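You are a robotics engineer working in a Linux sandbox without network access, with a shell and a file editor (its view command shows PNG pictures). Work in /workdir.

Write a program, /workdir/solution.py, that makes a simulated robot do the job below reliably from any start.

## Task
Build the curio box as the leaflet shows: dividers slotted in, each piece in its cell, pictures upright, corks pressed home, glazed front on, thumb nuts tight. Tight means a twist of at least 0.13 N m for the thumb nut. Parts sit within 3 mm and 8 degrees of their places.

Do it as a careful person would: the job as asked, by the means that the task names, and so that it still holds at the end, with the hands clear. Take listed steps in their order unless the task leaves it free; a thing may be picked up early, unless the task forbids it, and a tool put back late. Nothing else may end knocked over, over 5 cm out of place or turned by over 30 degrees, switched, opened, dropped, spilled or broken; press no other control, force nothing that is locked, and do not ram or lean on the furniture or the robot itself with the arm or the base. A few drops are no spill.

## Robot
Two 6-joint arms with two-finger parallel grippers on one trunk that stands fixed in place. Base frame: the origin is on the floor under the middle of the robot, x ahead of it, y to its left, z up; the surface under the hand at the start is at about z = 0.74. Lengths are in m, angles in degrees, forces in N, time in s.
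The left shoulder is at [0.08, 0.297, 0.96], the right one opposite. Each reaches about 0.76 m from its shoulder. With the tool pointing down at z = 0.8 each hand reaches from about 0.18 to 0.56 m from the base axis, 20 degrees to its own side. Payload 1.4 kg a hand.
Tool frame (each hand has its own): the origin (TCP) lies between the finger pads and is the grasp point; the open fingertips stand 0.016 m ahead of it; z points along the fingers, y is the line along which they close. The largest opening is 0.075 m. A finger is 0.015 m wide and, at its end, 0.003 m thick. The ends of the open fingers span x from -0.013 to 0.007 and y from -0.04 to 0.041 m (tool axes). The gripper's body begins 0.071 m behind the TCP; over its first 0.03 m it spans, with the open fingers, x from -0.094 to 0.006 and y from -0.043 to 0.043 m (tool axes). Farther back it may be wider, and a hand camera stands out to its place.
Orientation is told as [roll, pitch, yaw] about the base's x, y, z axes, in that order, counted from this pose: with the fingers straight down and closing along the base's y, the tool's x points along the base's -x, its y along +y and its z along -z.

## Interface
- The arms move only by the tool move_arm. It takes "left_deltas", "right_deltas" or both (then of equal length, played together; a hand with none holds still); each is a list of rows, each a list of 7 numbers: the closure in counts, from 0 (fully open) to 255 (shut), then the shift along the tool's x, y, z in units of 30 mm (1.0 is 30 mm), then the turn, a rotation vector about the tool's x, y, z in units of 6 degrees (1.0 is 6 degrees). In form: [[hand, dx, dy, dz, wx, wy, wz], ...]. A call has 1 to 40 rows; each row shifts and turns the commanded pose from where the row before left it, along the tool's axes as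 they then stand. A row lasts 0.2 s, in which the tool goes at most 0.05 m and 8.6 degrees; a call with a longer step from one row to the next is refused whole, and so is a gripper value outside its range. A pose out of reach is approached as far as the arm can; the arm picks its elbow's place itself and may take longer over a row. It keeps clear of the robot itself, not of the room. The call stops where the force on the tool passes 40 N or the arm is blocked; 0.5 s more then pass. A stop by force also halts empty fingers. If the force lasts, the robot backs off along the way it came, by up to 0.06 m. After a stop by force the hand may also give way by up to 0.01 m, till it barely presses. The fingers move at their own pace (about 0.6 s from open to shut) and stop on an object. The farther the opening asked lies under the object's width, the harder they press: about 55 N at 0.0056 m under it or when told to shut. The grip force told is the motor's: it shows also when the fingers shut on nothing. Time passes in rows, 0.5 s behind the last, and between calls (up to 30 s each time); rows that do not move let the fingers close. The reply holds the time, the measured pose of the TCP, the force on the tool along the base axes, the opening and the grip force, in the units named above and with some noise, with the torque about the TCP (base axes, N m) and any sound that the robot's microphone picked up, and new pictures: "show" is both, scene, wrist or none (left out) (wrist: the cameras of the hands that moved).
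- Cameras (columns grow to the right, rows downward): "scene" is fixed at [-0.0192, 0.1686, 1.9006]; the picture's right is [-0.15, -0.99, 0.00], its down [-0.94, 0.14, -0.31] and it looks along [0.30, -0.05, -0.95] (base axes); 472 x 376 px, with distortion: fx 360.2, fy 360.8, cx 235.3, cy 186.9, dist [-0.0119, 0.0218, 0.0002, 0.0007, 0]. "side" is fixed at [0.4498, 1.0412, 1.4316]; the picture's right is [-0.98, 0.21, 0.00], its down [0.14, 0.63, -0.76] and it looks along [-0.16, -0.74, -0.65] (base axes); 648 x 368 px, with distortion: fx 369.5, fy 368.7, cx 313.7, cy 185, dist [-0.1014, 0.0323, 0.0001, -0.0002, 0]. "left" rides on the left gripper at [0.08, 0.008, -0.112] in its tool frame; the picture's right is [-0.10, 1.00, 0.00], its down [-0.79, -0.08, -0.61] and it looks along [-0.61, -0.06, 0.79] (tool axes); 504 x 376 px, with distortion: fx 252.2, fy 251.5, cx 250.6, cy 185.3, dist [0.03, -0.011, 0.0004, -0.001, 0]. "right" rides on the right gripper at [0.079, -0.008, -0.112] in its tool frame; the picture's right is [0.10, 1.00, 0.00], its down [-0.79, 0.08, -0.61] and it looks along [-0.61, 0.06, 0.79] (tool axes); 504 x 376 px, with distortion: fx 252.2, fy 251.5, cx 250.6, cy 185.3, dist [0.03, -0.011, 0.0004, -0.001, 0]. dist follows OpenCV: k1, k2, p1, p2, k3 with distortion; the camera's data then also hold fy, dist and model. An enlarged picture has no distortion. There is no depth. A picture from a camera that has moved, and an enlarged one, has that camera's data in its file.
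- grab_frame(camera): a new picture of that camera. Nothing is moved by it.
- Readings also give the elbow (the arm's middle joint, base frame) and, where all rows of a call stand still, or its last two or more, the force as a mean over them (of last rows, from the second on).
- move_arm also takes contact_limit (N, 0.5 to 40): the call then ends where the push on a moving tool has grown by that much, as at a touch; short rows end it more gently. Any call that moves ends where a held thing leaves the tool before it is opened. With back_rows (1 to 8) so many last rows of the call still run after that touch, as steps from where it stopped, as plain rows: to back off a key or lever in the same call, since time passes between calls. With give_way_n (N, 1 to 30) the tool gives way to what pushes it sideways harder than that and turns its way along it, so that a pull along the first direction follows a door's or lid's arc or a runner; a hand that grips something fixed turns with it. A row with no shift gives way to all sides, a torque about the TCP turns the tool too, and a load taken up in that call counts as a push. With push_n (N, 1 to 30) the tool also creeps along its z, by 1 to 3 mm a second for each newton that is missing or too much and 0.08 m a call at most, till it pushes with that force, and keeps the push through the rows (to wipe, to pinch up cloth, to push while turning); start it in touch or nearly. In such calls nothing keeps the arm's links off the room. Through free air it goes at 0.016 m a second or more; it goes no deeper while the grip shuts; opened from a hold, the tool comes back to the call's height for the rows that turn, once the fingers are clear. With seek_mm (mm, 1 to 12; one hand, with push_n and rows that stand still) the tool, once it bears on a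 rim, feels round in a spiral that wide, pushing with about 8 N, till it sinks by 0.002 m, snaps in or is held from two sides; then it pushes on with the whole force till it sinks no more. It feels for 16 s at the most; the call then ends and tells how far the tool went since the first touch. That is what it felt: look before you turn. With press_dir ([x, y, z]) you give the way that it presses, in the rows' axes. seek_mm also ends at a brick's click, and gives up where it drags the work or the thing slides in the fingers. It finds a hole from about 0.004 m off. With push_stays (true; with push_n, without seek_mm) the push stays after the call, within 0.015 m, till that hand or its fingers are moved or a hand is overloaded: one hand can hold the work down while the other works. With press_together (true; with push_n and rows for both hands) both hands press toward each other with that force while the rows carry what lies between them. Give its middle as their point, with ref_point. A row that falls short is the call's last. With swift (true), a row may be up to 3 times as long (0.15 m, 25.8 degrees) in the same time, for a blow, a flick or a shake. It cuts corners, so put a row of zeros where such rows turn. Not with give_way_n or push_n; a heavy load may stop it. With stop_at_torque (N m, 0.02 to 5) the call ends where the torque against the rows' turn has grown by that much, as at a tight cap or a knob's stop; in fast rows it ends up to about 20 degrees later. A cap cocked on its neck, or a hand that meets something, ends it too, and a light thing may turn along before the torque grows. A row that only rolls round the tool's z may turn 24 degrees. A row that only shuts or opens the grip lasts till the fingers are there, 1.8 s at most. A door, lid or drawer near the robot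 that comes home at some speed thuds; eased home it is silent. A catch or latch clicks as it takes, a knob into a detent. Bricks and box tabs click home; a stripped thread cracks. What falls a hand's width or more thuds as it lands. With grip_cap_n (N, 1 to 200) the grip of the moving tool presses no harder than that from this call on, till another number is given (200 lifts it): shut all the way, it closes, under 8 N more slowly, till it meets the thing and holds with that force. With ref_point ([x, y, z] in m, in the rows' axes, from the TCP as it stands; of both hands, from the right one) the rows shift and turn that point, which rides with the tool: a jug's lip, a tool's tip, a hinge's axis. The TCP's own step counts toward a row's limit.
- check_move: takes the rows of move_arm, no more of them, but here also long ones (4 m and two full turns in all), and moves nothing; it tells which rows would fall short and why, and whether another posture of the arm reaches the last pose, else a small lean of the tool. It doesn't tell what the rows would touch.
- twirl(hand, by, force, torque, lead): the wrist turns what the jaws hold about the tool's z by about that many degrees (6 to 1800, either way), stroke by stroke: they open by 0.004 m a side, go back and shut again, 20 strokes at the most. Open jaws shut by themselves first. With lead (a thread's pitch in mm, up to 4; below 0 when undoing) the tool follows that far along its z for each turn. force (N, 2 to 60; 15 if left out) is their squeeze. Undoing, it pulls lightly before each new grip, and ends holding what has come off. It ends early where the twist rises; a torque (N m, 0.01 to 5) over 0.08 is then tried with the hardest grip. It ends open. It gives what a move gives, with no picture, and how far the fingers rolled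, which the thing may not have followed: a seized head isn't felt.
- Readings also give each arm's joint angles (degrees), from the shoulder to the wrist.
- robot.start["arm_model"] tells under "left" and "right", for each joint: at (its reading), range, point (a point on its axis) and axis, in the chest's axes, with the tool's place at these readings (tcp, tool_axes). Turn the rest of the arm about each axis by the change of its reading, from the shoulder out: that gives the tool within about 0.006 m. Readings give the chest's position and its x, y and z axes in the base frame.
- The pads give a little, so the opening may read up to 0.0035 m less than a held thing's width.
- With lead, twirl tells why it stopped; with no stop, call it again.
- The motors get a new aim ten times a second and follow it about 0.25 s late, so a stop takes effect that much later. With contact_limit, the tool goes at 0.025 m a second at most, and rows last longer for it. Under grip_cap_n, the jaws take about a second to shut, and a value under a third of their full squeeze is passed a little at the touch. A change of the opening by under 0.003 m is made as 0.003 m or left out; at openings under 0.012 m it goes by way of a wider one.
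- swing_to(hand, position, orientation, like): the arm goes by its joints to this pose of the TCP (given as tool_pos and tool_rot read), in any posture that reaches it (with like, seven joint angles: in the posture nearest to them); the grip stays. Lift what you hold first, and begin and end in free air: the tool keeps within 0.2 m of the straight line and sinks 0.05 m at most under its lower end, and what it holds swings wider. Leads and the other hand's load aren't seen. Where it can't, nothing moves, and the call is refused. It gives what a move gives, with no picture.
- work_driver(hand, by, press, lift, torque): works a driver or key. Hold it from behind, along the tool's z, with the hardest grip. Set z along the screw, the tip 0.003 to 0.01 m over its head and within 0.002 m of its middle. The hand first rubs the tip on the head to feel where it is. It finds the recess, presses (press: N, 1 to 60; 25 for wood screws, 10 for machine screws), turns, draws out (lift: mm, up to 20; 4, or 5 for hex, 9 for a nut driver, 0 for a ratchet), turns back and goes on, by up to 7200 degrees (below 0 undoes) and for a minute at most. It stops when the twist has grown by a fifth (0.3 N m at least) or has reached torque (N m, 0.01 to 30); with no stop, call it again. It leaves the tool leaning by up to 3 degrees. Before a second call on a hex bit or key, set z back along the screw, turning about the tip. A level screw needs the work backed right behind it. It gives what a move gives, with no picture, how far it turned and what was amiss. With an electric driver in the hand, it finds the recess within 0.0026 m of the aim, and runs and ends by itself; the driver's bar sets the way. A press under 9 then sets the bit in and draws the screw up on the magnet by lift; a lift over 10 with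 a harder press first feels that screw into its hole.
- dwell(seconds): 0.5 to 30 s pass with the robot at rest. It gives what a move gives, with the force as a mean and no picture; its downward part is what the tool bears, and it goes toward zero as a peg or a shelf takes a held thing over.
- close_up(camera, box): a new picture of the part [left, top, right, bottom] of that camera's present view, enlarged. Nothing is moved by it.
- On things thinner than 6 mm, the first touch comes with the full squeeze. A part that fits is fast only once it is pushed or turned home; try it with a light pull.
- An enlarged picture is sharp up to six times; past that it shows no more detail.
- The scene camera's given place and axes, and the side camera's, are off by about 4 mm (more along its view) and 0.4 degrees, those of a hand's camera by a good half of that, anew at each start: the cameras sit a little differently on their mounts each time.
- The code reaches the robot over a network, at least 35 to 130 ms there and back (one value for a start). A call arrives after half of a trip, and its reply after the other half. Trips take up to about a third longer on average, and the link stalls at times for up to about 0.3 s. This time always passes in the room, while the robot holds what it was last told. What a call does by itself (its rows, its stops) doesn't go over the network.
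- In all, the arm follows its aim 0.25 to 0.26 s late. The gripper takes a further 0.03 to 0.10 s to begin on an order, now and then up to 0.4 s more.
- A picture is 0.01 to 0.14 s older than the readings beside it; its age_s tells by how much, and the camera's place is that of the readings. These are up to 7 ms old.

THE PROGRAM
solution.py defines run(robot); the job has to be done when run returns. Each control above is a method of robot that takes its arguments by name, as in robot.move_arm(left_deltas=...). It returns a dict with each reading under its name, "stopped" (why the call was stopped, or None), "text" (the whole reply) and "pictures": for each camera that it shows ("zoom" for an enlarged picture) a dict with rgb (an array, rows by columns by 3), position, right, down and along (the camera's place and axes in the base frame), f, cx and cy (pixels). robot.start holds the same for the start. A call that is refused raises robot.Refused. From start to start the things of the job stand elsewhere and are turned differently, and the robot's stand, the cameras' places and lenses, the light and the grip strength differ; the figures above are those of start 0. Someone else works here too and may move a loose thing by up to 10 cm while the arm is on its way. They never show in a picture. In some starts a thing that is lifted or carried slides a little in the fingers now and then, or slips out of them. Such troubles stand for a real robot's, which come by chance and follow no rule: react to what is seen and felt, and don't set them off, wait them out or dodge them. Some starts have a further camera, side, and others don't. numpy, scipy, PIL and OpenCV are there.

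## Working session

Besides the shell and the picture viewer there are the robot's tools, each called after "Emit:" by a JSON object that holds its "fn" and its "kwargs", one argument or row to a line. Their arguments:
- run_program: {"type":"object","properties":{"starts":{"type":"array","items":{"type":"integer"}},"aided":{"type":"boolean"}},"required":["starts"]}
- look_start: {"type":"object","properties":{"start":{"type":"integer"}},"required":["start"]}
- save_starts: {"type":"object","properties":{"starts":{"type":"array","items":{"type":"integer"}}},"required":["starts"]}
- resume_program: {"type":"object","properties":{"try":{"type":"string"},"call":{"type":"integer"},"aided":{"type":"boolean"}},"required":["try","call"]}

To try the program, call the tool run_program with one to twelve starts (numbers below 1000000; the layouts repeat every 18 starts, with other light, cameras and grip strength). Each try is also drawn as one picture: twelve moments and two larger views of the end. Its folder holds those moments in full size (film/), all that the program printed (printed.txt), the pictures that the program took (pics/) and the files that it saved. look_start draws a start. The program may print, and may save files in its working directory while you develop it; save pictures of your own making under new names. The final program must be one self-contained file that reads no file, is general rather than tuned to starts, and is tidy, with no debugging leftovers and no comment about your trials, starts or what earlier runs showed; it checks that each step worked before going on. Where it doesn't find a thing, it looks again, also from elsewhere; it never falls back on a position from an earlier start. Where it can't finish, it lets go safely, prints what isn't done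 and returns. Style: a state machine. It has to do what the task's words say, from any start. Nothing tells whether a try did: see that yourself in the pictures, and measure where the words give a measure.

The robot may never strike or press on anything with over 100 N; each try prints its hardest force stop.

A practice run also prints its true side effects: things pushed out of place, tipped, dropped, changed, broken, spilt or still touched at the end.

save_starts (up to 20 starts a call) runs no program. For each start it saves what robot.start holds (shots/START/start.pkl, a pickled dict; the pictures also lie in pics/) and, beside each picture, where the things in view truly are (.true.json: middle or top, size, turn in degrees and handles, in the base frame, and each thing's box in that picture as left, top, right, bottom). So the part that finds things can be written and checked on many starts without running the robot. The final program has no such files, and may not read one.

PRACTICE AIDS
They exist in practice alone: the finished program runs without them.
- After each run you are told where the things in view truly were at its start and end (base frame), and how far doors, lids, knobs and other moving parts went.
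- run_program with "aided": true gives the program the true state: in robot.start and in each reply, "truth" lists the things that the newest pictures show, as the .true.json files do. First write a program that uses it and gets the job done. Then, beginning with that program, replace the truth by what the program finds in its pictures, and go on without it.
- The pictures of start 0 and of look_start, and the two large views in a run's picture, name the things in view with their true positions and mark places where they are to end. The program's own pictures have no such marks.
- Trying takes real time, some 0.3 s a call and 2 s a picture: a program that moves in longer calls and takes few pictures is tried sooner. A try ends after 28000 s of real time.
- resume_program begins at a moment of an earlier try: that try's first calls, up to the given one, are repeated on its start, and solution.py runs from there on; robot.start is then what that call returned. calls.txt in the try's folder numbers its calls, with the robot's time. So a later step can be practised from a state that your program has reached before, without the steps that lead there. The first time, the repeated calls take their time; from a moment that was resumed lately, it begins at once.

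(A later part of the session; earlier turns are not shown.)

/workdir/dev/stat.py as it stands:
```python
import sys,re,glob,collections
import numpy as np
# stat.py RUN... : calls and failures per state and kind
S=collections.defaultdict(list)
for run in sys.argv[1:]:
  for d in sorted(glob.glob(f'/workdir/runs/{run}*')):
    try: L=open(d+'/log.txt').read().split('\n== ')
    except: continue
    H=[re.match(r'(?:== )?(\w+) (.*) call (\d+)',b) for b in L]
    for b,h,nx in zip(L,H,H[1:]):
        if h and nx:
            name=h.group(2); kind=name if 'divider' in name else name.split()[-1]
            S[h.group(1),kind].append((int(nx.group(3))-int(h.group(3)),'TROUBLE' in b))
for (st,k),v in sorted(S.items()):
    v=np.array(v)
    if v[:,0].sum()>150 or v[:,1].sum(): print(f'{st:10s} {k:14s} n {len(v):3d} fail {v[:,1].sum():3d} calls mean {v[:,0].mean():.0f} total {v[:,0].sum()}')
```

```bash
cd /workdir; python3 dev/stat.py 061 2>&1 | tail -15 | cut -c1-200; grep -v -e kept -e "head pan" runs/061_start2050/log.txt | sed -n '/== choose long/,/== choose short/p' | grep -v -e "  large" | cut -c1-170 | head -150
```

```text
grip       nut            n  49 fail   0 calls mean 10 total 503
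grip       reel           n  24 fail   0 calls mean 10 total 229
grip       short divider  n  39 fail   0 calls mean 8 total 303
insert     block          n  36 fail   0 calls mean 20 total 721
insert     cork           n  36 fail   0 calls mean 24 total 853
insert     front          n  12 fail   0 calls mean 40 total 484
insert     jar            n  36 fail   0 calls mean 23 total 822
insert     long divider   n  18 fail   6 calls mean 84 total 1504
insert     nut            n  49 fail   1 calls mean 26 total 1254
insert     reel           n  24 fail   0 calls mean 23 total 544
insert     short divider  n  39 fail   0 calls mean 55 total 2140
press      cork           n  37 fail   1 calls mean 15 total 563
put_down   block          n  24 fail   0 calls mean 10 total 242
start_nut  nut            n  48 fail   0 calls mean 259 total 12419
survey     long divider   n  13 fail   0 calls mean 16 total 210
== choose long divider call 55 t 104 cpu 11 mem 255
  route [640.8 -324.3] None
  shift (6.05 [15.0 -21.0 0.0 | 0.0 0.0 24.0] 7.00)
== approach short divider call 56 t 104 cpu 19 mem 255
  rack (0.96) 252 [1.3 -1.0 0.0 | 0.0 -0.0 1.0] home [1.3 -1.0 0.0 | 0.0 -0.0 1.0]
  hover 0.97 72 [0.0 -0.2 0.1 | 0.0 0.0 -0.1]
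== shift short divider call 60 t 123 cpu 20 mem 255
  at grip [-0.2 0.5 0.5 | 0.1 -0.1 0.0] [-3.3 0.1 0.2]
  shut 2.20 56.80 [-0.5 -1.4 0.6 | 0.7 -0.0 -0.2] [-1.1 -0.2 0.4]
  rack truth (([643.0 -321.0 22.0] 0) ([609.0 -242.0 22.0] 0) ([610.0 -402.0 22.0] 0) ([574.0 -322.0 23.0] 6))
  shifted [1.4 1.9 -2.0 | -0.5 0.4 -0.2] [-1.2 1.8 3.4] 2.30 (([621.0 -317.0 22.0] 0) ([558.0 -257.0 22.0] 0) ([621.0 -404.0 22.0] 0) ([557.0 -345.0 23.0] 8))
  rack (0.92) 289 [0.1 0.2 0.0 | 0.0 -0.0 -1.2] home [11.5 -19.4 0.0 | 0.0 -0.0 23.3]
  rack truth (([621.0 -317.0 22.0] 0) ([558.0 -257.0 22.0] 0) ([621.0 -404.0 22.0] 0) ([559.0 -345.0 22.0] 0))
== choose short divider call 78 t 139 cpu 20 mem 255
== choose long divider call 765 t 793 cpu 150 mem 255
  route [556.5 -260.7] (8.02 insert right 48.00 -24.42 0.00 [512.0 123.2])
  route [618.8 -408.1] (15.22 insert right 40.00 -53.87 4.00 [512.0 123.2])
  route [556.1 -347.7] (6.36 insert right 48.00 -40.67 0.00 [512.0 123.2])
== approach short divider call 766 t 793 cpu 152 mem 255
  rack (0.91) 298 [-2.0 -0.6 -0.1 | -0.0 -0.0 0.2] home [8.4 -20.5 -0.1 | -0.0 -0.0 23.0]
  hover 0.99 70 [0.0 0.1 0.2 | 0.0 0.0 0.1]
== grip short divider call 770 t 806 cpu 152 mem 255
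  at grip [-0.6 0.0 0.4 | 0.1 -0.2 0.1] [-1.3 -0.5 0.6]
  shut 2.00 57.10 [-0.5 0.1 0.2 | -0.0 -0.2 0.0] [-0.6 0.4 -0.5]
  rack (0.83) 241 [0.5 1.1 0.0 | 0.0 -0.0 0.2] home [8.4 -19.3 0.0 | 0.0 0.0 23.3]
== insert short divider call 777 t 813 cpu 152 mem 255
  over [0.5 1.3 -0.0 | 0.2 -0.1 0.0] (0.89 408)
helper 8 0.84
  look [4.4 0.9 82.7 | 0.7 -0.6 -0.0] (0.83 530) [-0.8 0.0 0.3]
  look [0.2 2.2 60.8 | 0.5 -2.4 0.5] (0.85 481) [-0.2 0.3 0.7]
  look [0.8 -2.5 40.3 | -0.1 -2.5 -0.1] (0.81 360) [0.2 -0.8 -0.2]
  look [-0.1 0.3 42.8 | -0.1 -2.9 -0.2] (0.83 357) [-3.8 -5.8 0.0]
  look [-0.3 0.6 43.3 | -0.1 -2.5 -0.2] (0.81 361) [-4.4 -5.5 1.2]
  look [-0.3 -0.2 42.2 | -0.1 -2.8 -0.1] (0.80 358) [4.2 5.2 0.4]
  look [-0.5 0.2 35.9 | -0.1 -2.8 -0.2] (0.76 315) [0.0 1.2 -0.7]
  look [-0.0 0.1 30.0 | 0.1 -2.9 -0.3] (0.76 293) [1.2 1.7 2.4]
  look [0.3 0.1 23.5 | 0.2 -3.4 -0.1] (0.74 282) [0.5 -0.9 -0.4]
  look [-0.3 0.5 18.7 | -0.6 -1.0 -0.2] (0.68 279) [-0.2 -0.7 1.0]
  look [0.2 0.1 9.6 | -1.0 -0.9 -0.3] (0.63 291) [0.1 0.3 1.0]
  look [0.4 0.2 0.6 | -0.2 -0.6 -0.1] (0.69 324) [0.0 0.0 1.9]
  look [0.9 1.1 0.9 | -0.2 -0.6 -0.3] (0.71 320) [-1.1 -0.1 4.3]
== check short divider call 836 t 858 cpu 158 mem 255
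  offset 1.00 66 [0.0 0.2 1.7 | -0.0 -0.1 0.1] (0.85 459)
  true ([-64.1 0.8 24.0] tilt 0 yaw 90.00 (0.75 0.78) case [-2.7 0.4 0.0 | 0.0 0.0 0.3])
== choose short divider call 837 t 858 cpu 159 mem 255
```

```bash
cd /workdir; grep -v -e kept -e "head pan" runs/061_start2050/log.txt | awk '/== choose short divider call 78/{f=1} /== choose long divider call 765/{f=0} f' | cut -c1-150 | awk '/^  large/{l=$0; next} {print $0 (l? "  //" substr(l,8,60):""); l=""}' | head -135
```

```text
== choose short divider call 78 t 139 cpu 20 mem 255
  route [618.7 -322.4] (8.55 insert right 48.00 -40.42 4.00 [483.7 19.2])
== approach long divider call 79 t 139 cpu 20 mem 255
  rack (0.95) 416 [-1.8 0.5 0.1 | 0.0 -0.0 -0.2] home [9.7 -19.6 0.1 | 0.0 -0.0 23.1]
  hover 0.96 134 [-0.0 0.3 0.1 | 0.0 0.0 0.2]
== grip long divider call 82 t 142 cpu 21 mem 255
  at grip [-0.7 0.5 0.7 | 0.1 -0.1 -0.1] [0.5 0.8 0.1]
  shut 2.00 56.70 [0.0 -1.5 1.9 | 0.3 -0.3 -0.3] [1.3 0.5 0.9]
  rack (0.95) 229 [0.5 0.3 0.0 | -0.0 0.0 -0.2] home [10.0 -19.1 0.0 | -0.0 0.0 22.9]
== insert long divider call 88 t 149 cpu 21 mem 255
  over [-0.2 0.6 0.9 | -0.2 -0.1 -0.0] (0.85 431)
helper 47 0.89
  look [-18.9 -3.0 66.5 | -0.8 31.5 -0.3] (0.72 632) [-1.9 -0.6 1.3]  // 0.92 369 [2.9 0.2 9.0 | -0.1 32.4 0.1]
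  look [-20.8 5.7 51.3 | 1.2 15.9 1.4] (0.66 506) [-0.4 -0.2 -1.4]  // 0.89 341 [4.0 0.4 -4.6 | 0.1 -17.6 0.0]
  look [-10.5 0.2 58.0 | 0.2 -1.6 2.4] (0.56 504) [4.2 -0.6 -0.9]  // 0.69 324 [-4.7 -0.8 5.2 | -1.7 -0.5 -0.2]
  look [17.0 -0.1 45.7 | -0.9 -1.1 -2.0] (0.62 448) [0.4 0.1 0.6]  // 0.67 350 [0.6 0.3 -1.2 | 2.2 0.9 0.2]
  look [-10.1 2.0 39.5 | 1.1 -1.2 0.4] (0.57 467) [-3.7 -0.8 -0.5]  // 0.69 349 [4.6 -0.2 -9.1 | -0.6 -0.2 0.1]
  look [0.2 -0.5 44.6 | -0.0 -1.7 0.4] (0.58 470) [-0.3 -0.8 0.7]  // 0.67 351 [1.3 0.0 -2.8 | -0.3 -0.1 0.1]
  look [-2.5 -1.7 43.9 | -0.5 -1.4 -0.5] (0.56 487) [-0.1 -0.9 0.7]  // 0.68 353 [0.2 0.1 0.0 | 0.4 0.1 -0.2]
  look [-4.3 -0.5 42.9 | -0.1 -1.6 0.1] (0.77 493) [-0.1 -0.8 1.2]  // 0.82 359 [2.3 0.1 -3.9 | -0.0 -0.1 0.0]
  look [1.2 0.6 42.7 | 0.2 -1.2 0.1] (0.61 468) [0.6 -0.8 -0.1]  // 0.77 357 [1.2 -0.2 -2.6 | -0.1 0.1 0.2]
  look [2.3 1.1 44.2 | -0.5 -1.1 -0.0] (0.56 494) [1.2 0.2 1.1]  // 0.73 355 [-4.2 0.2 8.7 | 0.2 -0.0 -0.2]
  look [5.0 3.2 38.1 | -0.2 -1.3 0.6] (0.64 415) [-2.0 0.4 1.3]  // 0.82 356 [0.5 -0.1 -1.4 | -0.2 0.2 0.0]
  look [6.1 1.4 32.8 | -0.5 -1.4 0.4] (0.61 381) [0.4 0.8 0.0]  // 0.84 348 [-0.4 0.2 0.7 | 0.3 -0.0 -0.1]
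  look [1.1 -0.8 42.7 | 0.2 -1.4 0.1] (0.57 475) [2.2 0.4 0.8]  // 0.69 353 [0.2 -0.2 -0.4 | -0.3 -0.1 0.1]
  look [0.0 0.7 42.9 | -0.2 -1.3 -0.1] (0.62 488) [-2.6 -1.3 1.5]  // 0.75 354 [-0.4 0.2 1.2 | 0.2 0.0 -0.1]
  look [-0.2 1.2 39.4 | 0.3 -1.2 -0.1] (0.60 437) [-1.6 0.0 1.7]  // 0.82 350 [0.6 -0.5 -2.6 | -0.2 0.2 0.4]
  look [0.6 -1.1 38.1 | -0.6 -0.8 -0.5] (0.61 448) [1.7 -1.2 2.8]  // 0.77 362 [1.1 0.6 -1.2 | 0.4 0.6 -0.3]
  look [2.6 -5.0 38.9 | -1.0 -1.2 0.0] (0.63 474) [-3.0 -0.7 1.2]  // 0.82 358 [0.0 -0.3 -0.0 | -0.3 0.3 0.1]
  look [3.7 0.0 31.0 | -0.9 -1.3 -0.1] (0.59 382) [-3.0 -0.4 -0.3]  // 0.83 343 [0.1 0.3 0.4 | 0.1 0.1 -0.1]
  look [-2.6 0.2 43.1 | 0.3 -1.7 0.4] (0.63 483) [0.6 -0.4 0.2]  // 0.78 355 [1.3 -0.5 -3.9 | -0.3 -0.1 0.1]
  look [-0.4 -0.1 42.9 | -0.0 -1.4 0.6] (0.56 496) [-4.2 -0.3 0.3]  // 0.73 353 [0.2 0.6 1.4 | -0.7 -0.3 -0.1]
  look [3.1 -1.4 43.5 | -0.1 -1.3 -0.6] (0.59 471) [0.0 -0.4 0.4]  // 0.77 355 [-1.2 -0.6 0.7 | 0.8 0.3 0.2]
  look [3.0 0.2 43.4 | -0.3 -1.3 0.0] (0.65 472) [0.3 -0.5 0.3]  // 0.78 356 [0.1 0.2 -0.1 | 0.0 -0.0 -0.2]
  look [1.9 0.5 42.4 | 0.3 -1.2 -0.1] (0.61 489) [-0.4 -0.2 1.5]  // 0.76 354 [-1.4 -0.1 3.2 | -0.0 0.0 0.1]
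  look [-0.1 -0.8 44.4 | -0.3 -1.3 -0.1] (0.58 494) [0.5 -0.6 0.3]  // 0.72 358 [0.3 0.3 -0.1 | 0.2 -0.0 -0.2]
  look [-2.0 -0.4 38.2 | 0.5 -0.8 0.0] (0.64 447) [-1.6 -0.8 2.2]  // 0.77 353 [0.1 -0.2 -0.7 | -0.1 0.3 0.1]
  look [0.1 -2.6 37.4 | -0.7 -0.4 -0.5] (0.59 463) [0.2 -0.2 1.1]  // 0.77 360 [-0.6 0.2 1.1 | 0.3 0.9 -0.1]
  look [-2.2 -4.4 39.3 | -0.6 -1.5 0.5] (0.59 493) [-2.3 -0.1 2.8]  // 0.81 346 [-4.3 -0.1 10.6 | -0.2 0.1 0.3]
  look [-12.6 -1.9 39.9 | -1.1 -1.7 1.0] (0.63 487) [-5.2 -0.2 2.0]  // 0.82 345 [0.4 -0.2 -1.7 | -0.2 0.1 -0.0]
TROUBLE long divider it doesn't go in
== recover long divider call 209 t 271 cpu 56 mem 255
find_case 0.82 0.86 [1.3 -2.3 0.0 | -0.0 0.0 -0.4] [-14.6 1.4 0.0 | -0.0 0.0 -1.4]
== insert long divider call 214 t 284 cpu 57 mem 255
  over [-0.6 0.9 1.2 | -0.3 -0.1 -0.1] (0.92 363)
helper 32 0.93
  look [-0.6 -2.1 75.8 | -0.4 0.5 -0.6] (0.80 636) [0.1 -0.5 0.0]  // 0.86 321 [-0.3 0.4 1.4 | 0.2 0.0 -0.2]
  look [-2.7 -2.2 55.1 | -0.1 -1.3 -0.4] (0.81 502) [0.4 -0.8 0.3]  // 0.86 356 [0.2 0.0 0.1 | -0.1 -0.1 0.1]
  look [-0.3 0.4 42.6 | 0.0 -1.4 -0.2] (0.84 475) [-5.3 -0.6 0.3]  // 0.88 352 [-0.1 -0.0 0.0 | 0.0 0.0 -0.0]
  look [0.2 -0.3 42.5 | 0.2 -1.3 0.1] (0.83 479) [-0.9 0.4 0.4]  // 0.88 352 [0.1 0.0 -0.1 | -0.0 -0.0 0.0]
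  look [0.5 -0.8 43.5 | -0.2 -1.4 0.0] (0.85 480) [0.1 -0.6 1.0]  // 0.87 352 [-0.0 -0.0 0.1 | 0.0 0.0 -0.0]
  look [-1.2 -0.4 43.7 | 0.1 -1.4 -0.0] (0.83 482) [-0.4 -1.1 0.3]  // 0.88 352 [0.0 0.0 0.0 | 0.0 -0.0 -0.0]
  look [1.4 -0.4 43.8 | -0.1 -1.3 0.1] (0.84 475) [1.8 -0.3 0.7]  // 0.87 352 [0.0 -0.0 -0.0 | -0.0 0.0 0.0]
  look [0.4 0.4 43.5 | 0.1 -1.2 0.2] (0.85 479) [-0.6 0.2 0.1]  // 0.89 352 [0.1 0.0 0.0 | -0.0 0.0 -0.0]
  look [-0.6 -0.6 43.6 | -0.2 -1.3 -0.1] (0.83 481) [2.4 -0.1 1.1]  // 0.87 352 [-0.1 -0.0 -0.0 | 0.0 0.0 -0.0]
  look [-0.5 -0.7 35.2 | -0.4 -1.3 -0.1] (0.85 437) [4.1 0.5 -1.5]  // 0.92 342 [-0.1 -0.0 0.2 | 0.1 -0.0 -0.1]
  look [-0.2 0.8 29.3 | -0.4 -1.3 -0.0] (0.82 385) [-0.8 -0.4 0.1]  // 0.87 295 [0.2 -0.2 -1.8 | 0.3 0.0 -0.1]
  look [0.6 1.2 19.2 | 0.2 -0.2 0.3] (0.80 355) [-3.9 -1.8 3.5]  // 0.90 278 [0.1 -0.5 -1.1 | -0.1 -0.1 -0.0]
  look [0.6 0.9 18.9 | 0.3 -0.0 -0.1] (0.81 357) [-5.0 -4.1 6.2]  // 0.86 278 [-0.4 0.7 -0.4 | 0.2 0.2 0.1]
  look [0.6 -0.4 17.6 | 0.4 -0.1 0.6] (0.81 344) [-4.0 -2.9 6.0]  // 0.87 283 [1.8 -0.4 -1.0 | -0.9 -0.3 -0.1]
  look [0.5 -0.4 16.9 | -0.5 0.3 0.0] (0.81 332) [-0.2 -2.4 6.4]  // 0.93 282 [-0.1 0.9 -0.4 | 0.1 0.3 0.1]
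  look [0.7 -2.1 15.8 | -0.1 0.4 -0.0] (0.79 331) [-4.4 -1.6 7.0]  // 0.86 289 [1.2 0.1 -0.3 | -0.3 -0.0 0.1]
  look [0.7 -2.3 15.3 | -0.0 0.4 0.1] (0.80 319) [-2.0 -2.6 7.0]  // 0.89 291 [0.4 -0.0 -0.4 | -0.1 -0.1 -0.0]
  look [0.2 -3.3 14.8 | -0.3 0.5 -0.2] (0.80 314) [-0.6 -2.3 9.0]  // 0.86 290 [0.6 0.1 -1.0 | -0.2 0.2 0.1]
  look [0.2 -3.5 14.7 | -0.3 0.5 0.1] (0.77 326) [-0.8 -2.0 6.3]  // 0.86 292 [0.7 0.3 -0.5 | -0.4 -0.1 0.1]
  look [2.8 6.4 44.1 | -1.5 -1.0 0.5] (0.72 436) [0.4 -0.7 1.1]  // 0.89 352 [-4.9 -0.9 7.7 | 1.7 0.4 -0.5]
  look [-1.4 1.6 42.0 | 0.5 -1.3 0.4] (0.80 435) [1.8 -0.8 0.7]  // 0.86 358 [0.1 -0.1 -0.1 | -0.1 -0.1 0.2]
  look [-0.3 -0.0 43.7 | -0.1 -1.4 0.2] (0.81 467) [-0.2 -0.5 0.7]  // 0.84 357 [0.0 -0.1 -0.1 | 0.0 0.0 0.0]
  look [0.0 1.6 43.2 | -0.2 -1.3 0.1] (0.82 452) [-0.1 -0.7 1.0]  // 0.85 357 [-0.1 0.0 0.2 | 0.0 0.0 -0.0]
  look [-0.3 1.3 41.5 | 0.3 -1.4 -0.1] (0.81 433) [0.5 0.0 -0.4]  // 0.87 357 [-0.1 -0.0 0.0 | 0.0 0.0 0.0]
  look [-0.2 0.1 44.0 | 0.0 -1.5 0.1] (0.81 465) [0.3 -0.6 -0.2]  // 0.83 358 [0.2 0.1 0.1 | -0.1 -0.1 0.0]
  look [0.8 1.2 44.2 | -0.2 -1.5 0.1] (0.82 461) [0.2 -0.2 0.6]  // 0.82 359 [-0.0 -0.0 -0.0 | 0.0 0.0 -0.0]
  look [1.2 1.9 36.4 | -0.3 -0.8 -0.4] (0.81 378) [-1.6 -0.9 -0.3]  // 0.86 340 [0.6 -0.4 -3.5 | -0.3 0.2 -0.1]
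  look [2.7 0.5 41.9 | -0.2 -1.3 -0.4] (0.79 453) [-0.5 0.1 0.0]  // 0.87 357 [-0.6 0.3 3.6 | 0.3 -0.1 0.0]
  look [0.1 -0.9 43.0 | 0.4 -1.1 0.1] (0.80 467) [0.6 -0.9 0.1]  // 0.85 358 [0.1 0.1 -0.1 | -0.1 -0.1 0.1]
  look [0.2 -0.4 43.0 | 0.1 -1.5 0.4] (0.80 467) [-0.4 -0.5 0.5]  // 0.82 360 [0.6 0.3 0.2 | -0.3 0.0 0.1]
  look [-0.4 -1.4 41.9 | -0.0 -1.2 -0.4] (0.81 443) [-0.2 -0.2 0.1]  // 0.84 357 [-0.7 -0.4 -0.2 | 0.3 0.0 -0.1]
  look [0.2 -0.7 44.2 | -0.1 -1.5 0.1] (0.80 466) [-0.1 0.5 1.1]  // 0.84 358 [0.2 0.1 -0.2 | -0.1 -0.1 -0.0]
  look [17.7 -12.8 30.0 | 0.3 -1.1 -1.7] (0.81 425) [-0.5 -0.6 1.2]  // 0.59 342 [0.3 1.6 6.9 | -0.5 -0.1 0.4]
TROUBLE long divider it doesn't go in
== recover long divider call 360 t 417 cpu 86 mem 255
find_case 0.82 0.86 [1.1 -2.5 0.0 | -0.0 0.0 -0.1] [-5.7 7.7 0.0 | -0.0 0.0 -2.1]
== insert long divider call 365 t 429 cpu 87 mem 255
  over [-0.5 1.1 1.1 | -0.2 -0.1 -0.1] (0.92 351)
helper 30 0.98
  look [-8.1 -2.6 81.1 | -0.5 0.1 -0.6] (0.81 638) [-0.1 -0.6 0.0]  // 0.90 288 [-0.1 -1.6 -7.7 | 0.3 -0.1 -0.2]
  look [-2.2 -0.1 53.3 | 0.1 -1.1 -0.3] (0.82 492) [-0.8 -0.7 0.9]  // 0.85 357 [0.1 -0.0 -0.1 | -0.1 -0.0 0.0]
  look [0.4 -1.5 46.0 | -0.4 -1.5 0.1] (0.83 480) [0.1 -0.7 0.3]  // 0.85 352 [0.0 -0.0 0.0 | 0.0 -0.0 0.0]
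  look [-0.8 0.3 42.8 | -0.0 -1.4 -0.1] (0.84 478) [0.1 -0.6 0.5]  // 0.87 352 [-0.0 0.0 0.1 | 0.0 0.0 -0.0]
  look [-0.1 -1.2 43.5 | -0.2 -1.5 -0.2] (0.83 483) [-0.7 -0.7 0.0]  // 0.89 352 [-0.0 -0.0 0.0 | -0.0 0.0 0.0]
  look [0.1 -1.1 42.1 | 0.2 -1.3 0.0] (0.84 478) [0.3 -0.5 0.8]  // 0.89 352 [0.0 0.0 -0.0 | 0.0 -0.0 -0.0]
  look [0.7 0.3 44.2 | -0.1 -1.4 -0.1] (0.84 480) [-1.8 -0.1 1.3]  // 0.89 352 [-0.0 -0.0 -0.1 | -0.0 0.0 0.0]
  look [0.9 0.2 35.1 | -0.1 -1.4 0.1] (0.84 425) [0.5 -0.3 0.1]  // 0.93 340 [0.1 0.1 0.0 | 0.0 -0.0 -0.2]
  look [0.8 0.7 31.1 | -0.4 -1.5 0.3] (0.85 382) [-0.2 -1.6 2.5]  // 0.90 307 [0.3 -0.5 -1.6 | 0.1 -0.0 -0.1]
  look [0.7 0.7 29.3 | -0.4 -2.2 0.4] (0.84 379) [-1.0 -0.9 0.5]  // 0.90 293 [0.1 -0.2 -0.5 | 0.2 -0.3 0.0]
  look [-0.2 0.8 25.2 | -0.4 -1.4 0.3] (0.83 379) [5.9 0.7 -1.6]  // 0.91 296 [1.2 0.3 -0.3 | -0.2 -0.1 0.0]
  look [0.7 0.5 20.2 | -0.4 -0.3 -0.4] (0.83 350) [-2.4 -3.5 1.3]  // 0.90 284 [-1.4 0.3 -0.3 | 0.3 0.2 0.0]
  look [0.6 0.4 19.2 | 0.3 -0.3 -0.0] (0.83 355) [-0.3 -2.5 4.6]  // 0.90 285 [0.5 0.1 0.0 | -0.3 -0.1 0.0]
  look [0.5 0.1 18.4 | 0.6 -0.2 -0.1] (0.82 342) [-2.5 -3.3 5.9]  // 0.91 285 [0.4 0.2 -0.9 | -0.0 -0.0 0.0]
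  look [0.4 -0.5 17.7 | 0.3 -0.2 -0.0] (0.82 337) [-2.4 -3.5 5.9]  // 0.92 286 [0.3 0.2 -0.5 | -0.2 -0.0 0.0]
  look [0.4 -0.9 17.2 | 0.4 -0.1 -0.1] (0.80 334) [-3.0 -2.0 5.7]  // 0.91 288 [0.4 0.1 -0.6 | -0.1 0.0 0.0]
  look [0.5 -1.3 16.6 | 0.6 -0.1 0.1] (0.82 331) [-0.6 -3.4 6.0]  // 0.89 292 [0.6 0.1 0.2 | -0.2 -0.1 -0.0]
  look [0.4 -2.2 15.5 | -0.1 0.2 -0.0] (0.80 331) [-2.8 -3.0 4.2]  // 0.88 292 [0.7 -0.0 -0.7 | -0.2 -0.0 0.1]
  look [-2.8 -2.4 15.5 | 0.1 0.1 0.2] (0.79 328) [-1.1 -2.6 6.8]  // 0.86 293 [2.0 0.2 -3.6 | -0.5 0.0 0.1]
  look [6.1 4.4 44.7 | -0.9 -1.2 0.3] (0.75 446) [0.3 -0.6 0.8]  // 0.92 354 [-5.2 -1.0 9.3 | 1.5 0.2 -0.3]
  look [-0.9 2.0 43.7 | -0.1 -1.2 0.4] (0.81 461) [-0.3 -1.2 0.2]  // 0.85 356 [-0.1 0.0 -0.0 | -0.0 -0.1 0.0]
  look [-0.1 1.8 42.3 | 0.2 -1.5 0.1] (0.82 442) [-0.4 -0.7 0.2]  // 0.87 356 [0.0 0.0 0.1 | -0.0 0.0 -0.0]
  look [-0.5 -1.4 44.7 | -0.1 -1.3 0.0] (0.79 464) [-1.3 -0.5 -0.4]  // 0.85 358 [0.0 -0.0 -0.1 | 0.0 -0.0 0.0]
  look [0.0 2.0 42.4 | -0.1 -1.2 0.2] (0.81 442) [2.3 0.3 -1.0]  // 0.88 355 [0.0 0.0 0.0 | -0.0 0.0 -0.0]
  look [-0.3 2.0 42.4 | 0.1 -1.4 -0.1] (0.80 438) [4.3 -0.1 -0.8]  // 0.85 356 [-0.1 -0.0 0.1 | 0.0 0.1 -0.0]
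  look [-0.2 0.3 42.9 | 0.1 -1.4 0.0] (0.82 457) [0.3 -0.6 -0.4]  // 0.86 357 [-0.1 0.0 0.1 | 0.0 -0.0 -0.0]
  look [0.7 1.3 36.4 | -0.1 -1.2 -0.3] (0.80 389) [1.4 0.5 1.1]  // 0.87 338 [0.8 -0.3 -3.4 | -0.2 0.1 -0.1]
  look [0.6 -3.2 28.7 | 0.2 -1.3 -0.6] (0.85 376) [-0.4 -0.8 1.9]  // 0.85 305 [3.6 1.0 -3.9 | -0.6 0.3 0.3]
  look [6.9 -0.7 44.5 | -0.2 -2.4 0.7] (0.79 458) [-0.1 -0.4 -0.3]  // 0.79 334 [-2.5 -2.2 4.8 | -0.4 -1.0 -0.5]
  look [2.1 -0.3 43.1 | -0.1 -0.8 -1.4] (0.79 462) [-0.6 -0.7 0.8]  // 0.87 359 [-1.8 1.6 2.4 | 1.2 0.6 0.4]
  look [0.1 -1.6 42.4 | -0.0 -1.3 -0.1] (0.80 460) [-4.9 -1.5 1.3]  // 0.87 358 [-0.0 0.1 -0.0 | -0.0 -0.0 -0.0]
  look [0.5 -0.6 42.5 | -0.0 -1.3 0.4] (0.79 460) [-1.2 -0.7 0.1]  // 0.86 356 [0.0 0.0 0.0 | -0.0 -0.0 -0.0]
  look [0.2 -0.8 43.3 | -0.1 -1.6 0.0] (0.80 460) [3.6 -1.1 -0.6]  // 0.88 358 [0.0 -0.0 -0.1 | 0.0 -0.0 0.0]
  look [0.1 -1.9 33.0 | 0.3 -1.2 -0.8] (0.80 390) [-0.1 -0.1 0.0]  // 0.85 338 [0.8 0.1 -1.3 | -0.3 0.1 0.2]
  look [1.2 -1.6 26.1 | 0.3 -1.2 -0.5] (0.76 399) [-1.4 -1.1 1.7]  // 0.92 299 [-0.7 0.8 0.7 | -0.4 -0.0 -0.2]
TROUBLE long divider it doesn't go in
== recover long divider call 519 t 559 cpu 108 mem 255
find_case 0.82 0.87 [-1.1 -2.0 0.0 | 0.0 0.0 0.2] [-5.1 6.6 0.0 | 0.0 0.0 -1.8]
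== insert long divider call 524 t 571 cpu 109 mem 255
  over [-0.4 0.9 0.9 | -0.2 -0.0 -0.1] (0.85 340)
helper 20 0.87
  look [-0.4 -1.9 78.1 | -0.4 -0.0 -1.0] (0.82 601) [0.3 -0.2 0.2]  // 0.92 217 [-0.2 -0.8 0.0 | 0.7 -0.2 -0.1]
  look [-1.4 -1.0 57.4 | 0.3 -1.6 -0.5] (0.86 464) [-1.8 -0.9 1.3]  // 0.88 362 [0.4 -0.0 -0.2 | -0.2 -0.1 0.2]
  look [0.2 0.1 42.5 | -0.1 -1.1 -0.0] (0.85 439) [0.0 0.1 0.5]  // 0.88 361 [-0.0 -0.1 0.0 | 0.1 0.0 0.0]
  look [0.6 -0.0 34.8 | -0.2 -1.1 -0.0] (0.83 421) [-3.4 0.5 0.6]  // 0.91 350 [-0.2 -0.0 0.1 | 0.1 -0.0 -0.1]
  look [0.6 0.0 30.4 | -0.5 -1.5 0.3] (0.86 401) [-1.3 -1.4 1.8]  // 0.89 314 [0.3 -0.1 -1.0 | 0.0 -0.1 -0.0]
  look [-0.3 1.0 23.1 | -0.2 -1.4 0.4] (0.78 389) [-3.4 -0.8 -0.1]  // 0.91 293 [-0.5 0.0 -0.4 | -0.0 0.0 0.0]
  look [0.2 0.3 17.4 | -0.1 -0.0 0.4] (0.79 363) [-1.5 -1.1 1.7]  // 0.89 287 [0.4 -0.3 -0.7 | -0.0 -0.1 -0.1]
  look [0.3 0.3 17.1 | -0.1 0.0 0.1] (0.79 365) [-4.3 -3.3 6.4]  // 0.90 286 [-0.3 0.6 -0.0 | 0.2 0.2 0.1]
  look [0.6 -0.6 16.5 | 0.3 -0.0 0.2] (0.78 369) [-4.0 -1.8 6.1]  // 0.88 289 [0.9 0.3 -0.7 | -0.5 -0.0 0.0]
```

```bash
cd /workdir; grep -v -e kept -e "head pan" runs/061_start2044/log.txt | awk '/== choose long divider/{f=1} /== check long/{exit} f' | cut -c1-150 | awk '/^  large/{l=$0; next} {print $0 (l? "  //" substr(l,8,60):""); l=""}' | head -75
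```

```text
== choose long divider call 46 t 88 cpu 10 mem 237
  route [552.5 -243.8] (3.81 insert right 20.00 3.76 0.00 [369.3 100.1])
== approach long divider call 47 t 88 cpu 11 mem 237
  rack (0.85) 293 [1.0 0.1 -0.1 | 0.0 -0.0 0.3] home [1.0 0.1 -0.1 | 0.0 -0.0 0.3]
  hover 0.93 104 [-0.4 -0.1 0.1 | 0.0 -0.0 0.1]
== grip long divider call 50 t 95 cpu 11 mem 237
  at grip [-0.4 -0.4 -1.0 | -0.0 0.0 0.1] [-0.1 -0.1 0.2]
  shut 2.10 55.90 [-0.1 -0.3 -0.2 | -0.0 0.0 -0.2] [1.2 -0.7 0.9]
  rack (0.75) 216 [-1.6 -0.7 -0.0 | 0.0 0.0 -0.1] home [-0.6 -0.6 -0.0 | 0.0 0.0 0.2]
== insert long divider call 56 t 101 cpu 11 mem 237
  over [0.4 -0.6 0.1 | 0.0 -0.0 0.0] (0.84 529)
helper 9 0.55
  look [0.2 -2.2 76.1 | -0.5 0.1 0.3] (0.86 554) [0.0 1.9 0.4]  // 0.99 316 [1.0 0.2 0.2 | -0.3 -0.1 0.1]
  look [0.9 2.9 57.2 | 0.3 1.7 -0.3] (0.87 530) [-0.5 0.4 0.4]  // 0.97 317 [-0.1 0.0 0.0 | -0.0 -0.0 -0.0]
  look [0.8 -1.0 42.8 | -0.1 1.2 0.2] (0.82 512) [-1.2 -2.4 0.7]  // 0.98 316 [0.2 -0.0 -0.1 | 0.0 -0.0 0.1]
  look [0.4 0.3 43.1 | -0.0 1.3 -0.1] (0.82 520) [0.6 -0.7 0.2]  // 0.98 318 [-0.0 -0.0 -0.0 | -0.0 -0.0 -0.0]
  look [-0.2 0.6 34.7 | -0.1 1.3 -0.1] (0.84 483) [3.6 4.0 -0.3]  // 0.97 316 [-0.1 0.0 0.0 | -0.0 -0.0 0.0]
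  look [-4.5 2.4 31.7 | 0.4 2.4 0.0] (0.85 479) [1.4 1.6 2.4]  // 0.95 317 [0.0 -0.0 -0.0 | -0.0 -0.0 -0.0]
  look [-5.4 2.8 30.6 | 0.8 3.0 0.0] (0.84 478) [-0.6 -0.4 0.7]  // 0.95 319 [-0.1 0.1 0.1 | 0.1 -0.1 0.0]
  look [-5.3 2.3 30.8 | 0.5 2.9 -0.2] (0.83 475) [4.6 4.8 1.8]  // 0.95 319 [-0.1 -0.0 -0.1 | -0.0 -0.1 0.0]
  look [-4.6 1.2 30.5 | 0.3 2.9 0.1] (0.84 468) [0.9 1.0 0.9]  // 0.97 316 [0.4 -0.1 -0.1 | -0.1 -0.1 -0.1]
  look [-1.6 -0.1 42.6 | -0.4 1.5 -0.2] (0.82 509) [0.0 0.0 0.1]  // 0.98 317 [-0.3 0.0 0.1 | -0.0 -0.1 0.0]
  look [1.2 1.4 41.0 | 0.2 1.2 -0.0] (0.83 509) [-3.7 -4.0 0.0]  // 0.98 318 [0.1 0.0 0.0 | 0.0 0.0 -0.0]
  look [-0.4 0.6 43.9 | 0.3 1.4 0.2] (0.82 520) [1.3 1.1 0.1]  // 0.98 316 [0.2 -0.0 0.1 | 0.0 0.0 0.0]
  look [-0.2 1.2 44.2 | 0.0 1.3 0.1] (0.85 508) [1.0 -0.2 1.2]  // 0.97 316 [-0.0 0.0 0.1 | -0.0 0.0 -0.0]
  look [0.5 0.0 43.4 | 0.0 1.4 0.0] (0.82 521) [-1.6 -2.1 -0.1]  // 0.97 317 [-0.2 0.0 -0.2 | 0.0 -0.0 -0.0]
  look [0.1 0.3 35.2 | 0.0 1.4 0.0] (0.84 489) [0.5 0.4 -0.3]  // 0.98 316 [0.0 -0.0 0.0 | -0.0 -0.0 0.0]
  look [0.8 -0.2 31.9 | -0.0 1.5 0.1] (0.84 478) [0.0 0.0 0.8]  // 0.96 311 [0.0 -0.0 -0.0 | -0.0 -0.1 -0.0]
  look [1.5 -0.1 30.8 | 0.1 1.7 -0.1] (0.85 476) [-0.3 -1.0 1.5]  // 0.95 310 [0.6 -0.1 -0.1 | 0.1 -0.1 0.1]
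  look [2.8 -0.2 24.0 | -0.0 1.4 -0.1] (0.84 458) [4.0 5.6 -0.6]  // 0.98 302 [0.1 0.0 0.2 | 0.0 -0.2 -0.0]
  look [-0.3 -1.6 42.5 | -0.2 1.4 0.1] (0.83 513) [-0.3 -1.5 0.6]  // 0.98 315 [-0.6 0.1 -0.1 | -0.1 -0.1 -0.0]
  look [-1.3 -0.4 44.8 | 0.0 1.6 0.0] (0.83 520) [1.5 0.2 2.2]  // 0.98 316 [-0.0 0.0 0.0 | 0.0 -0.0 -0.0]
  look [0.4 -0.4 42.3 | -0.1 1.4 0.0] (0.82 513) [-2.8 -4.1 -0.3]  // 0.98 315 [0.1 -0.0 -0.0 | -0.0 -0.0 0.0]
  look [-0.4 -0.4 35.0 | -0.1 1.6 0.1] (0.84 490) [-0.3 -0.7 0.4]  // 0.96 314 [-0.3 0.0 0.4 | -0.0 -0.1 -0.0]
  look [3.0 -0.4 27.1 | 0.1 0.9 0.0] (0.83 468) [-3.6 -4.9 -0.3]  // 0.95 303 [1.0 -0.2 -0.5 | 0.1 0.2 0.0]
TROUBLE long divider it doesn't go in
== recover long divider call 155 t 174 cpu 21 mem 237
find_case 0.87 0.95 [1.2 1.7 0.0 | 0.0 0.0 -1.0] [0.0 -0.0 0.0 | 0.0 0.0 -0.0]
== insert long divider call 160 t 188 cpu 22 mem 237
  over [0.4 -0.9 0.4 | 0.0 -0.0 0.1] (0.84 535)
helper 6 0.58
  look [-1.4 -1.5 75.7 | -0.1 -0.2 0.1] (0.86 555) [0.6 0.6 -0.1]  // 0.99 315 [-0.7 0.2 0.3 | -0.0 -0.1 -0.0]
  look [0.3 1.1 56.9 | 0.3 1.5 -0.0] (0.85 520) [2.2 2.8 0.5]  // 0.98 314 [0.1 0.0 -0.0 | -0.0 -0.1 -0.0]
  look [0.1 -0.1 42.0 | -0.1 1.4 -0.1] (0.81 513) [1.4 1.6 1.0]  // 0.98 315 [-0.0 -0.0 0.0 | 0.0 -0.0 0.0]
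  look [-0.2 0.1 34.2 | -0.1 1.5 -0.1] (0.85 481) [2.7 1.8 0.2]  // 0.98 314 [-0.1 -0.0 -0.1 | 0.0 -0.0 -0.0]
  look [0.6 0.4 30.5 | 0.1 2.4 -0.2] (0.84 466) [0.7 -0.9 2.1]  // 0.98 310 [0.8 -0.1 -0.1 | 0.1 -0.7 0.1]
  look [0.8 0.4 30.8 | -0.3 2.1 -0.1] (0.84 473) [2.7 0.1 1.8]  // 0.97 311 [0.1 -0.0 0.0 | -0.0 -0.2 0.0]
  look [2.9 0.1 23.3 | -0.2 1.7 -0.1] (0.83 454) [4.7 6.1 -0.1]  // 0.97 304 [0.2 -0.0 0.2 | 0.0 -0.2 -0.1]
  look [0.2 -0.1 42.3 | -0.2 1.3 -0.0] (0.83 510) [-3.7 -6.1 -0.7]  // 0.98 314 [-0.9 0.1 -0.1 | -0.1 -0.2 -0.1]
  look [-0.7 1.8 44.8 | 0.2 1.6 0.1] (0.86 506) [0.4 -0.8 0.4]  // 0.98 315 [0.3 0.0 0.2 | 0.1 0.0 0.0]
  look [0.0 0.8 43.2 | 0.1 1.3 -0.2] (0.83 517) [0.1 -0.7 2.1]  // 0.97 315 [-0.1 -0.0 -0.1 | -0.0 -0.0 -0.0]
  look [-0.9 1.0 43.3 | 0.1 1.5 0.1] (0.84 510) [-0.2 0.2 1.1]  // 0.98 315 [0.1 -0.0 0.1 | -0.0 -0.0 0.0]
  look [0.9 -0.2 42.1 | -0.1 1.3 0.1] (0.82 515) [-3.1 -5.0 1.4]  // 0.97 315 [-0.0 0.0 -0.0 | -0.0 -0.1 -0.0]
  look [-0.2 0.5 42.2 | 0.0 1.4 0.1] (0.82 514) [0.9 0.7 1.0]  // 0.97 314 [-0.1 -0.0 -0.1 | -0.0 -0.0 0.0]
  look [0.2 -0.3 33.2 | -0.0 1.3 0.2] (0.84 482) [2.2 0.5 0.6]  // 0.96 311 [-0.1 0.0 -0.0 | 0.0 -0.0 -0.0]
  look [1.1 -0.0 30.0 | 0.1 2.3 -0.0] (0.84 473) [-4.2 -5.9 1.9]  // 0.95 309 [1.0 -0.1 -0.0 | 0.1 -0.8 0.1]
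  look [1.4 -0.1 30.3 | -0.2 2.0 -0.0] (0.83 477) [0.5 -1.4 2.0]  // 0.96 310 [-0.1 0.0 0.0 | -0.0 -0.3 -0.0]
  look [2.8 -0.3 24.1 | -0.2 1.7 -0.0] (0.83 457) [-5.1 -5.2 -0.3]  // 0.97 303 [0.1 -0.0 -0.0 | 0.0 -0.2 -0.0]
  look [-0.8 -1.3 41.3 | -0.1 1.6 0.1] (0.84 511) [4.6 5.0 0.2]  // 0.95 315 [-0.6 0.1 0.2 | -0.1 -0.2 -0.1]
  look [0.3 -0.3 43.9 | -0.0 1.6 0.0] (0.83 518) [0.1 0.1 1.0]  // 0.96 316 [0.1 -0.0 -0.0 | 0.0 0.1 0.0]
  look [-0.7 -0.6 35.6 | -0.1 1.6 0.1] (0.85 490) [-0.6 -0.2 0.7]  // 0.96 314 [-0.0 -0.0 0.0 | -0.0 -0.1 -0.0]
  look [-3.1 0.6 31.7 | 0.2 2.4 0.1] (0.84 473) [1.7 2.1 2.3]  // 0.96 315 [0.0 -0.0 -0.1 | -0.0 -0.2 -0.0]
  look [-3.7 1.1 30.9 | 0.3 2.7 0.3] (0.84 472) [0.7 0.7 1.7]  // 0.97 316 [0.2 -0.0 0.0 | 0.0 -0.2 0.1]
  look [-4.1 0.6 30.3 | 0.3 3.0 0.2] (0.84 468) [-2.3 -3.3 0.7]  // 0.97 316 [0.0 0.0 -0.0 | 0.1 -0.2 0.0]
  look [-2.7 -0.3 30.6 | 0.1 2.9 0.0] (0.84 470) [-0.2 -1.6 1.4]  // 0.97 313 [0.1 -0.0 -0.0 | -0.0 -0.3 -0.1]
TROUBLE long divider it doesn't go in
== recover long divider call 263 t 271 cpu 33 mem 237
find_case 0.87 0.95 [1.2 1.7 0.0 | 0.0 0.0 -1.0] [-0.0 0.0 0.0 | 0.0 0.0 -0.0]
== insert long divider call 268 t 286 cpu 35 mem 237
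  over [0.1 -1.1 0.1 | 0.0 -0.1 0.1] (0.84 519)
helper 2 0.58
  look [-0.8 -3.5 73.5 | -0.3 -0.6 0.3] (0.87 546) [1.6 1.9 0.9]  // 0.98 315 [-0.2 0.0 0.1 | -0.0 0.0 -0.0]
  look [1.9 1.4 55.1 | 0.4 1.4 -0.2] (0.87 515) [-1.0 -1.7 -0.6]  // 0.98 316 [0.1 0.0 0.1 | 0.1 -0.0 -0.0]
  look [-1.2 -0.4 43.4 | -0.3 1.6 0.3] (0.83 508) [1.7 2.2 -0.6]  // 0.98 315 [-0.0 -0.0 -0.1 | -0.1 -0.0 0.0]
  look [1.5 -0.0 40.1 | -0.1 1.0 -0.1] (0.87 503) [-5.2 -6.0 0.3]  // 0.92 317 [0.5 -0.0 0.3 | -0.0 0.0 0.1]
```

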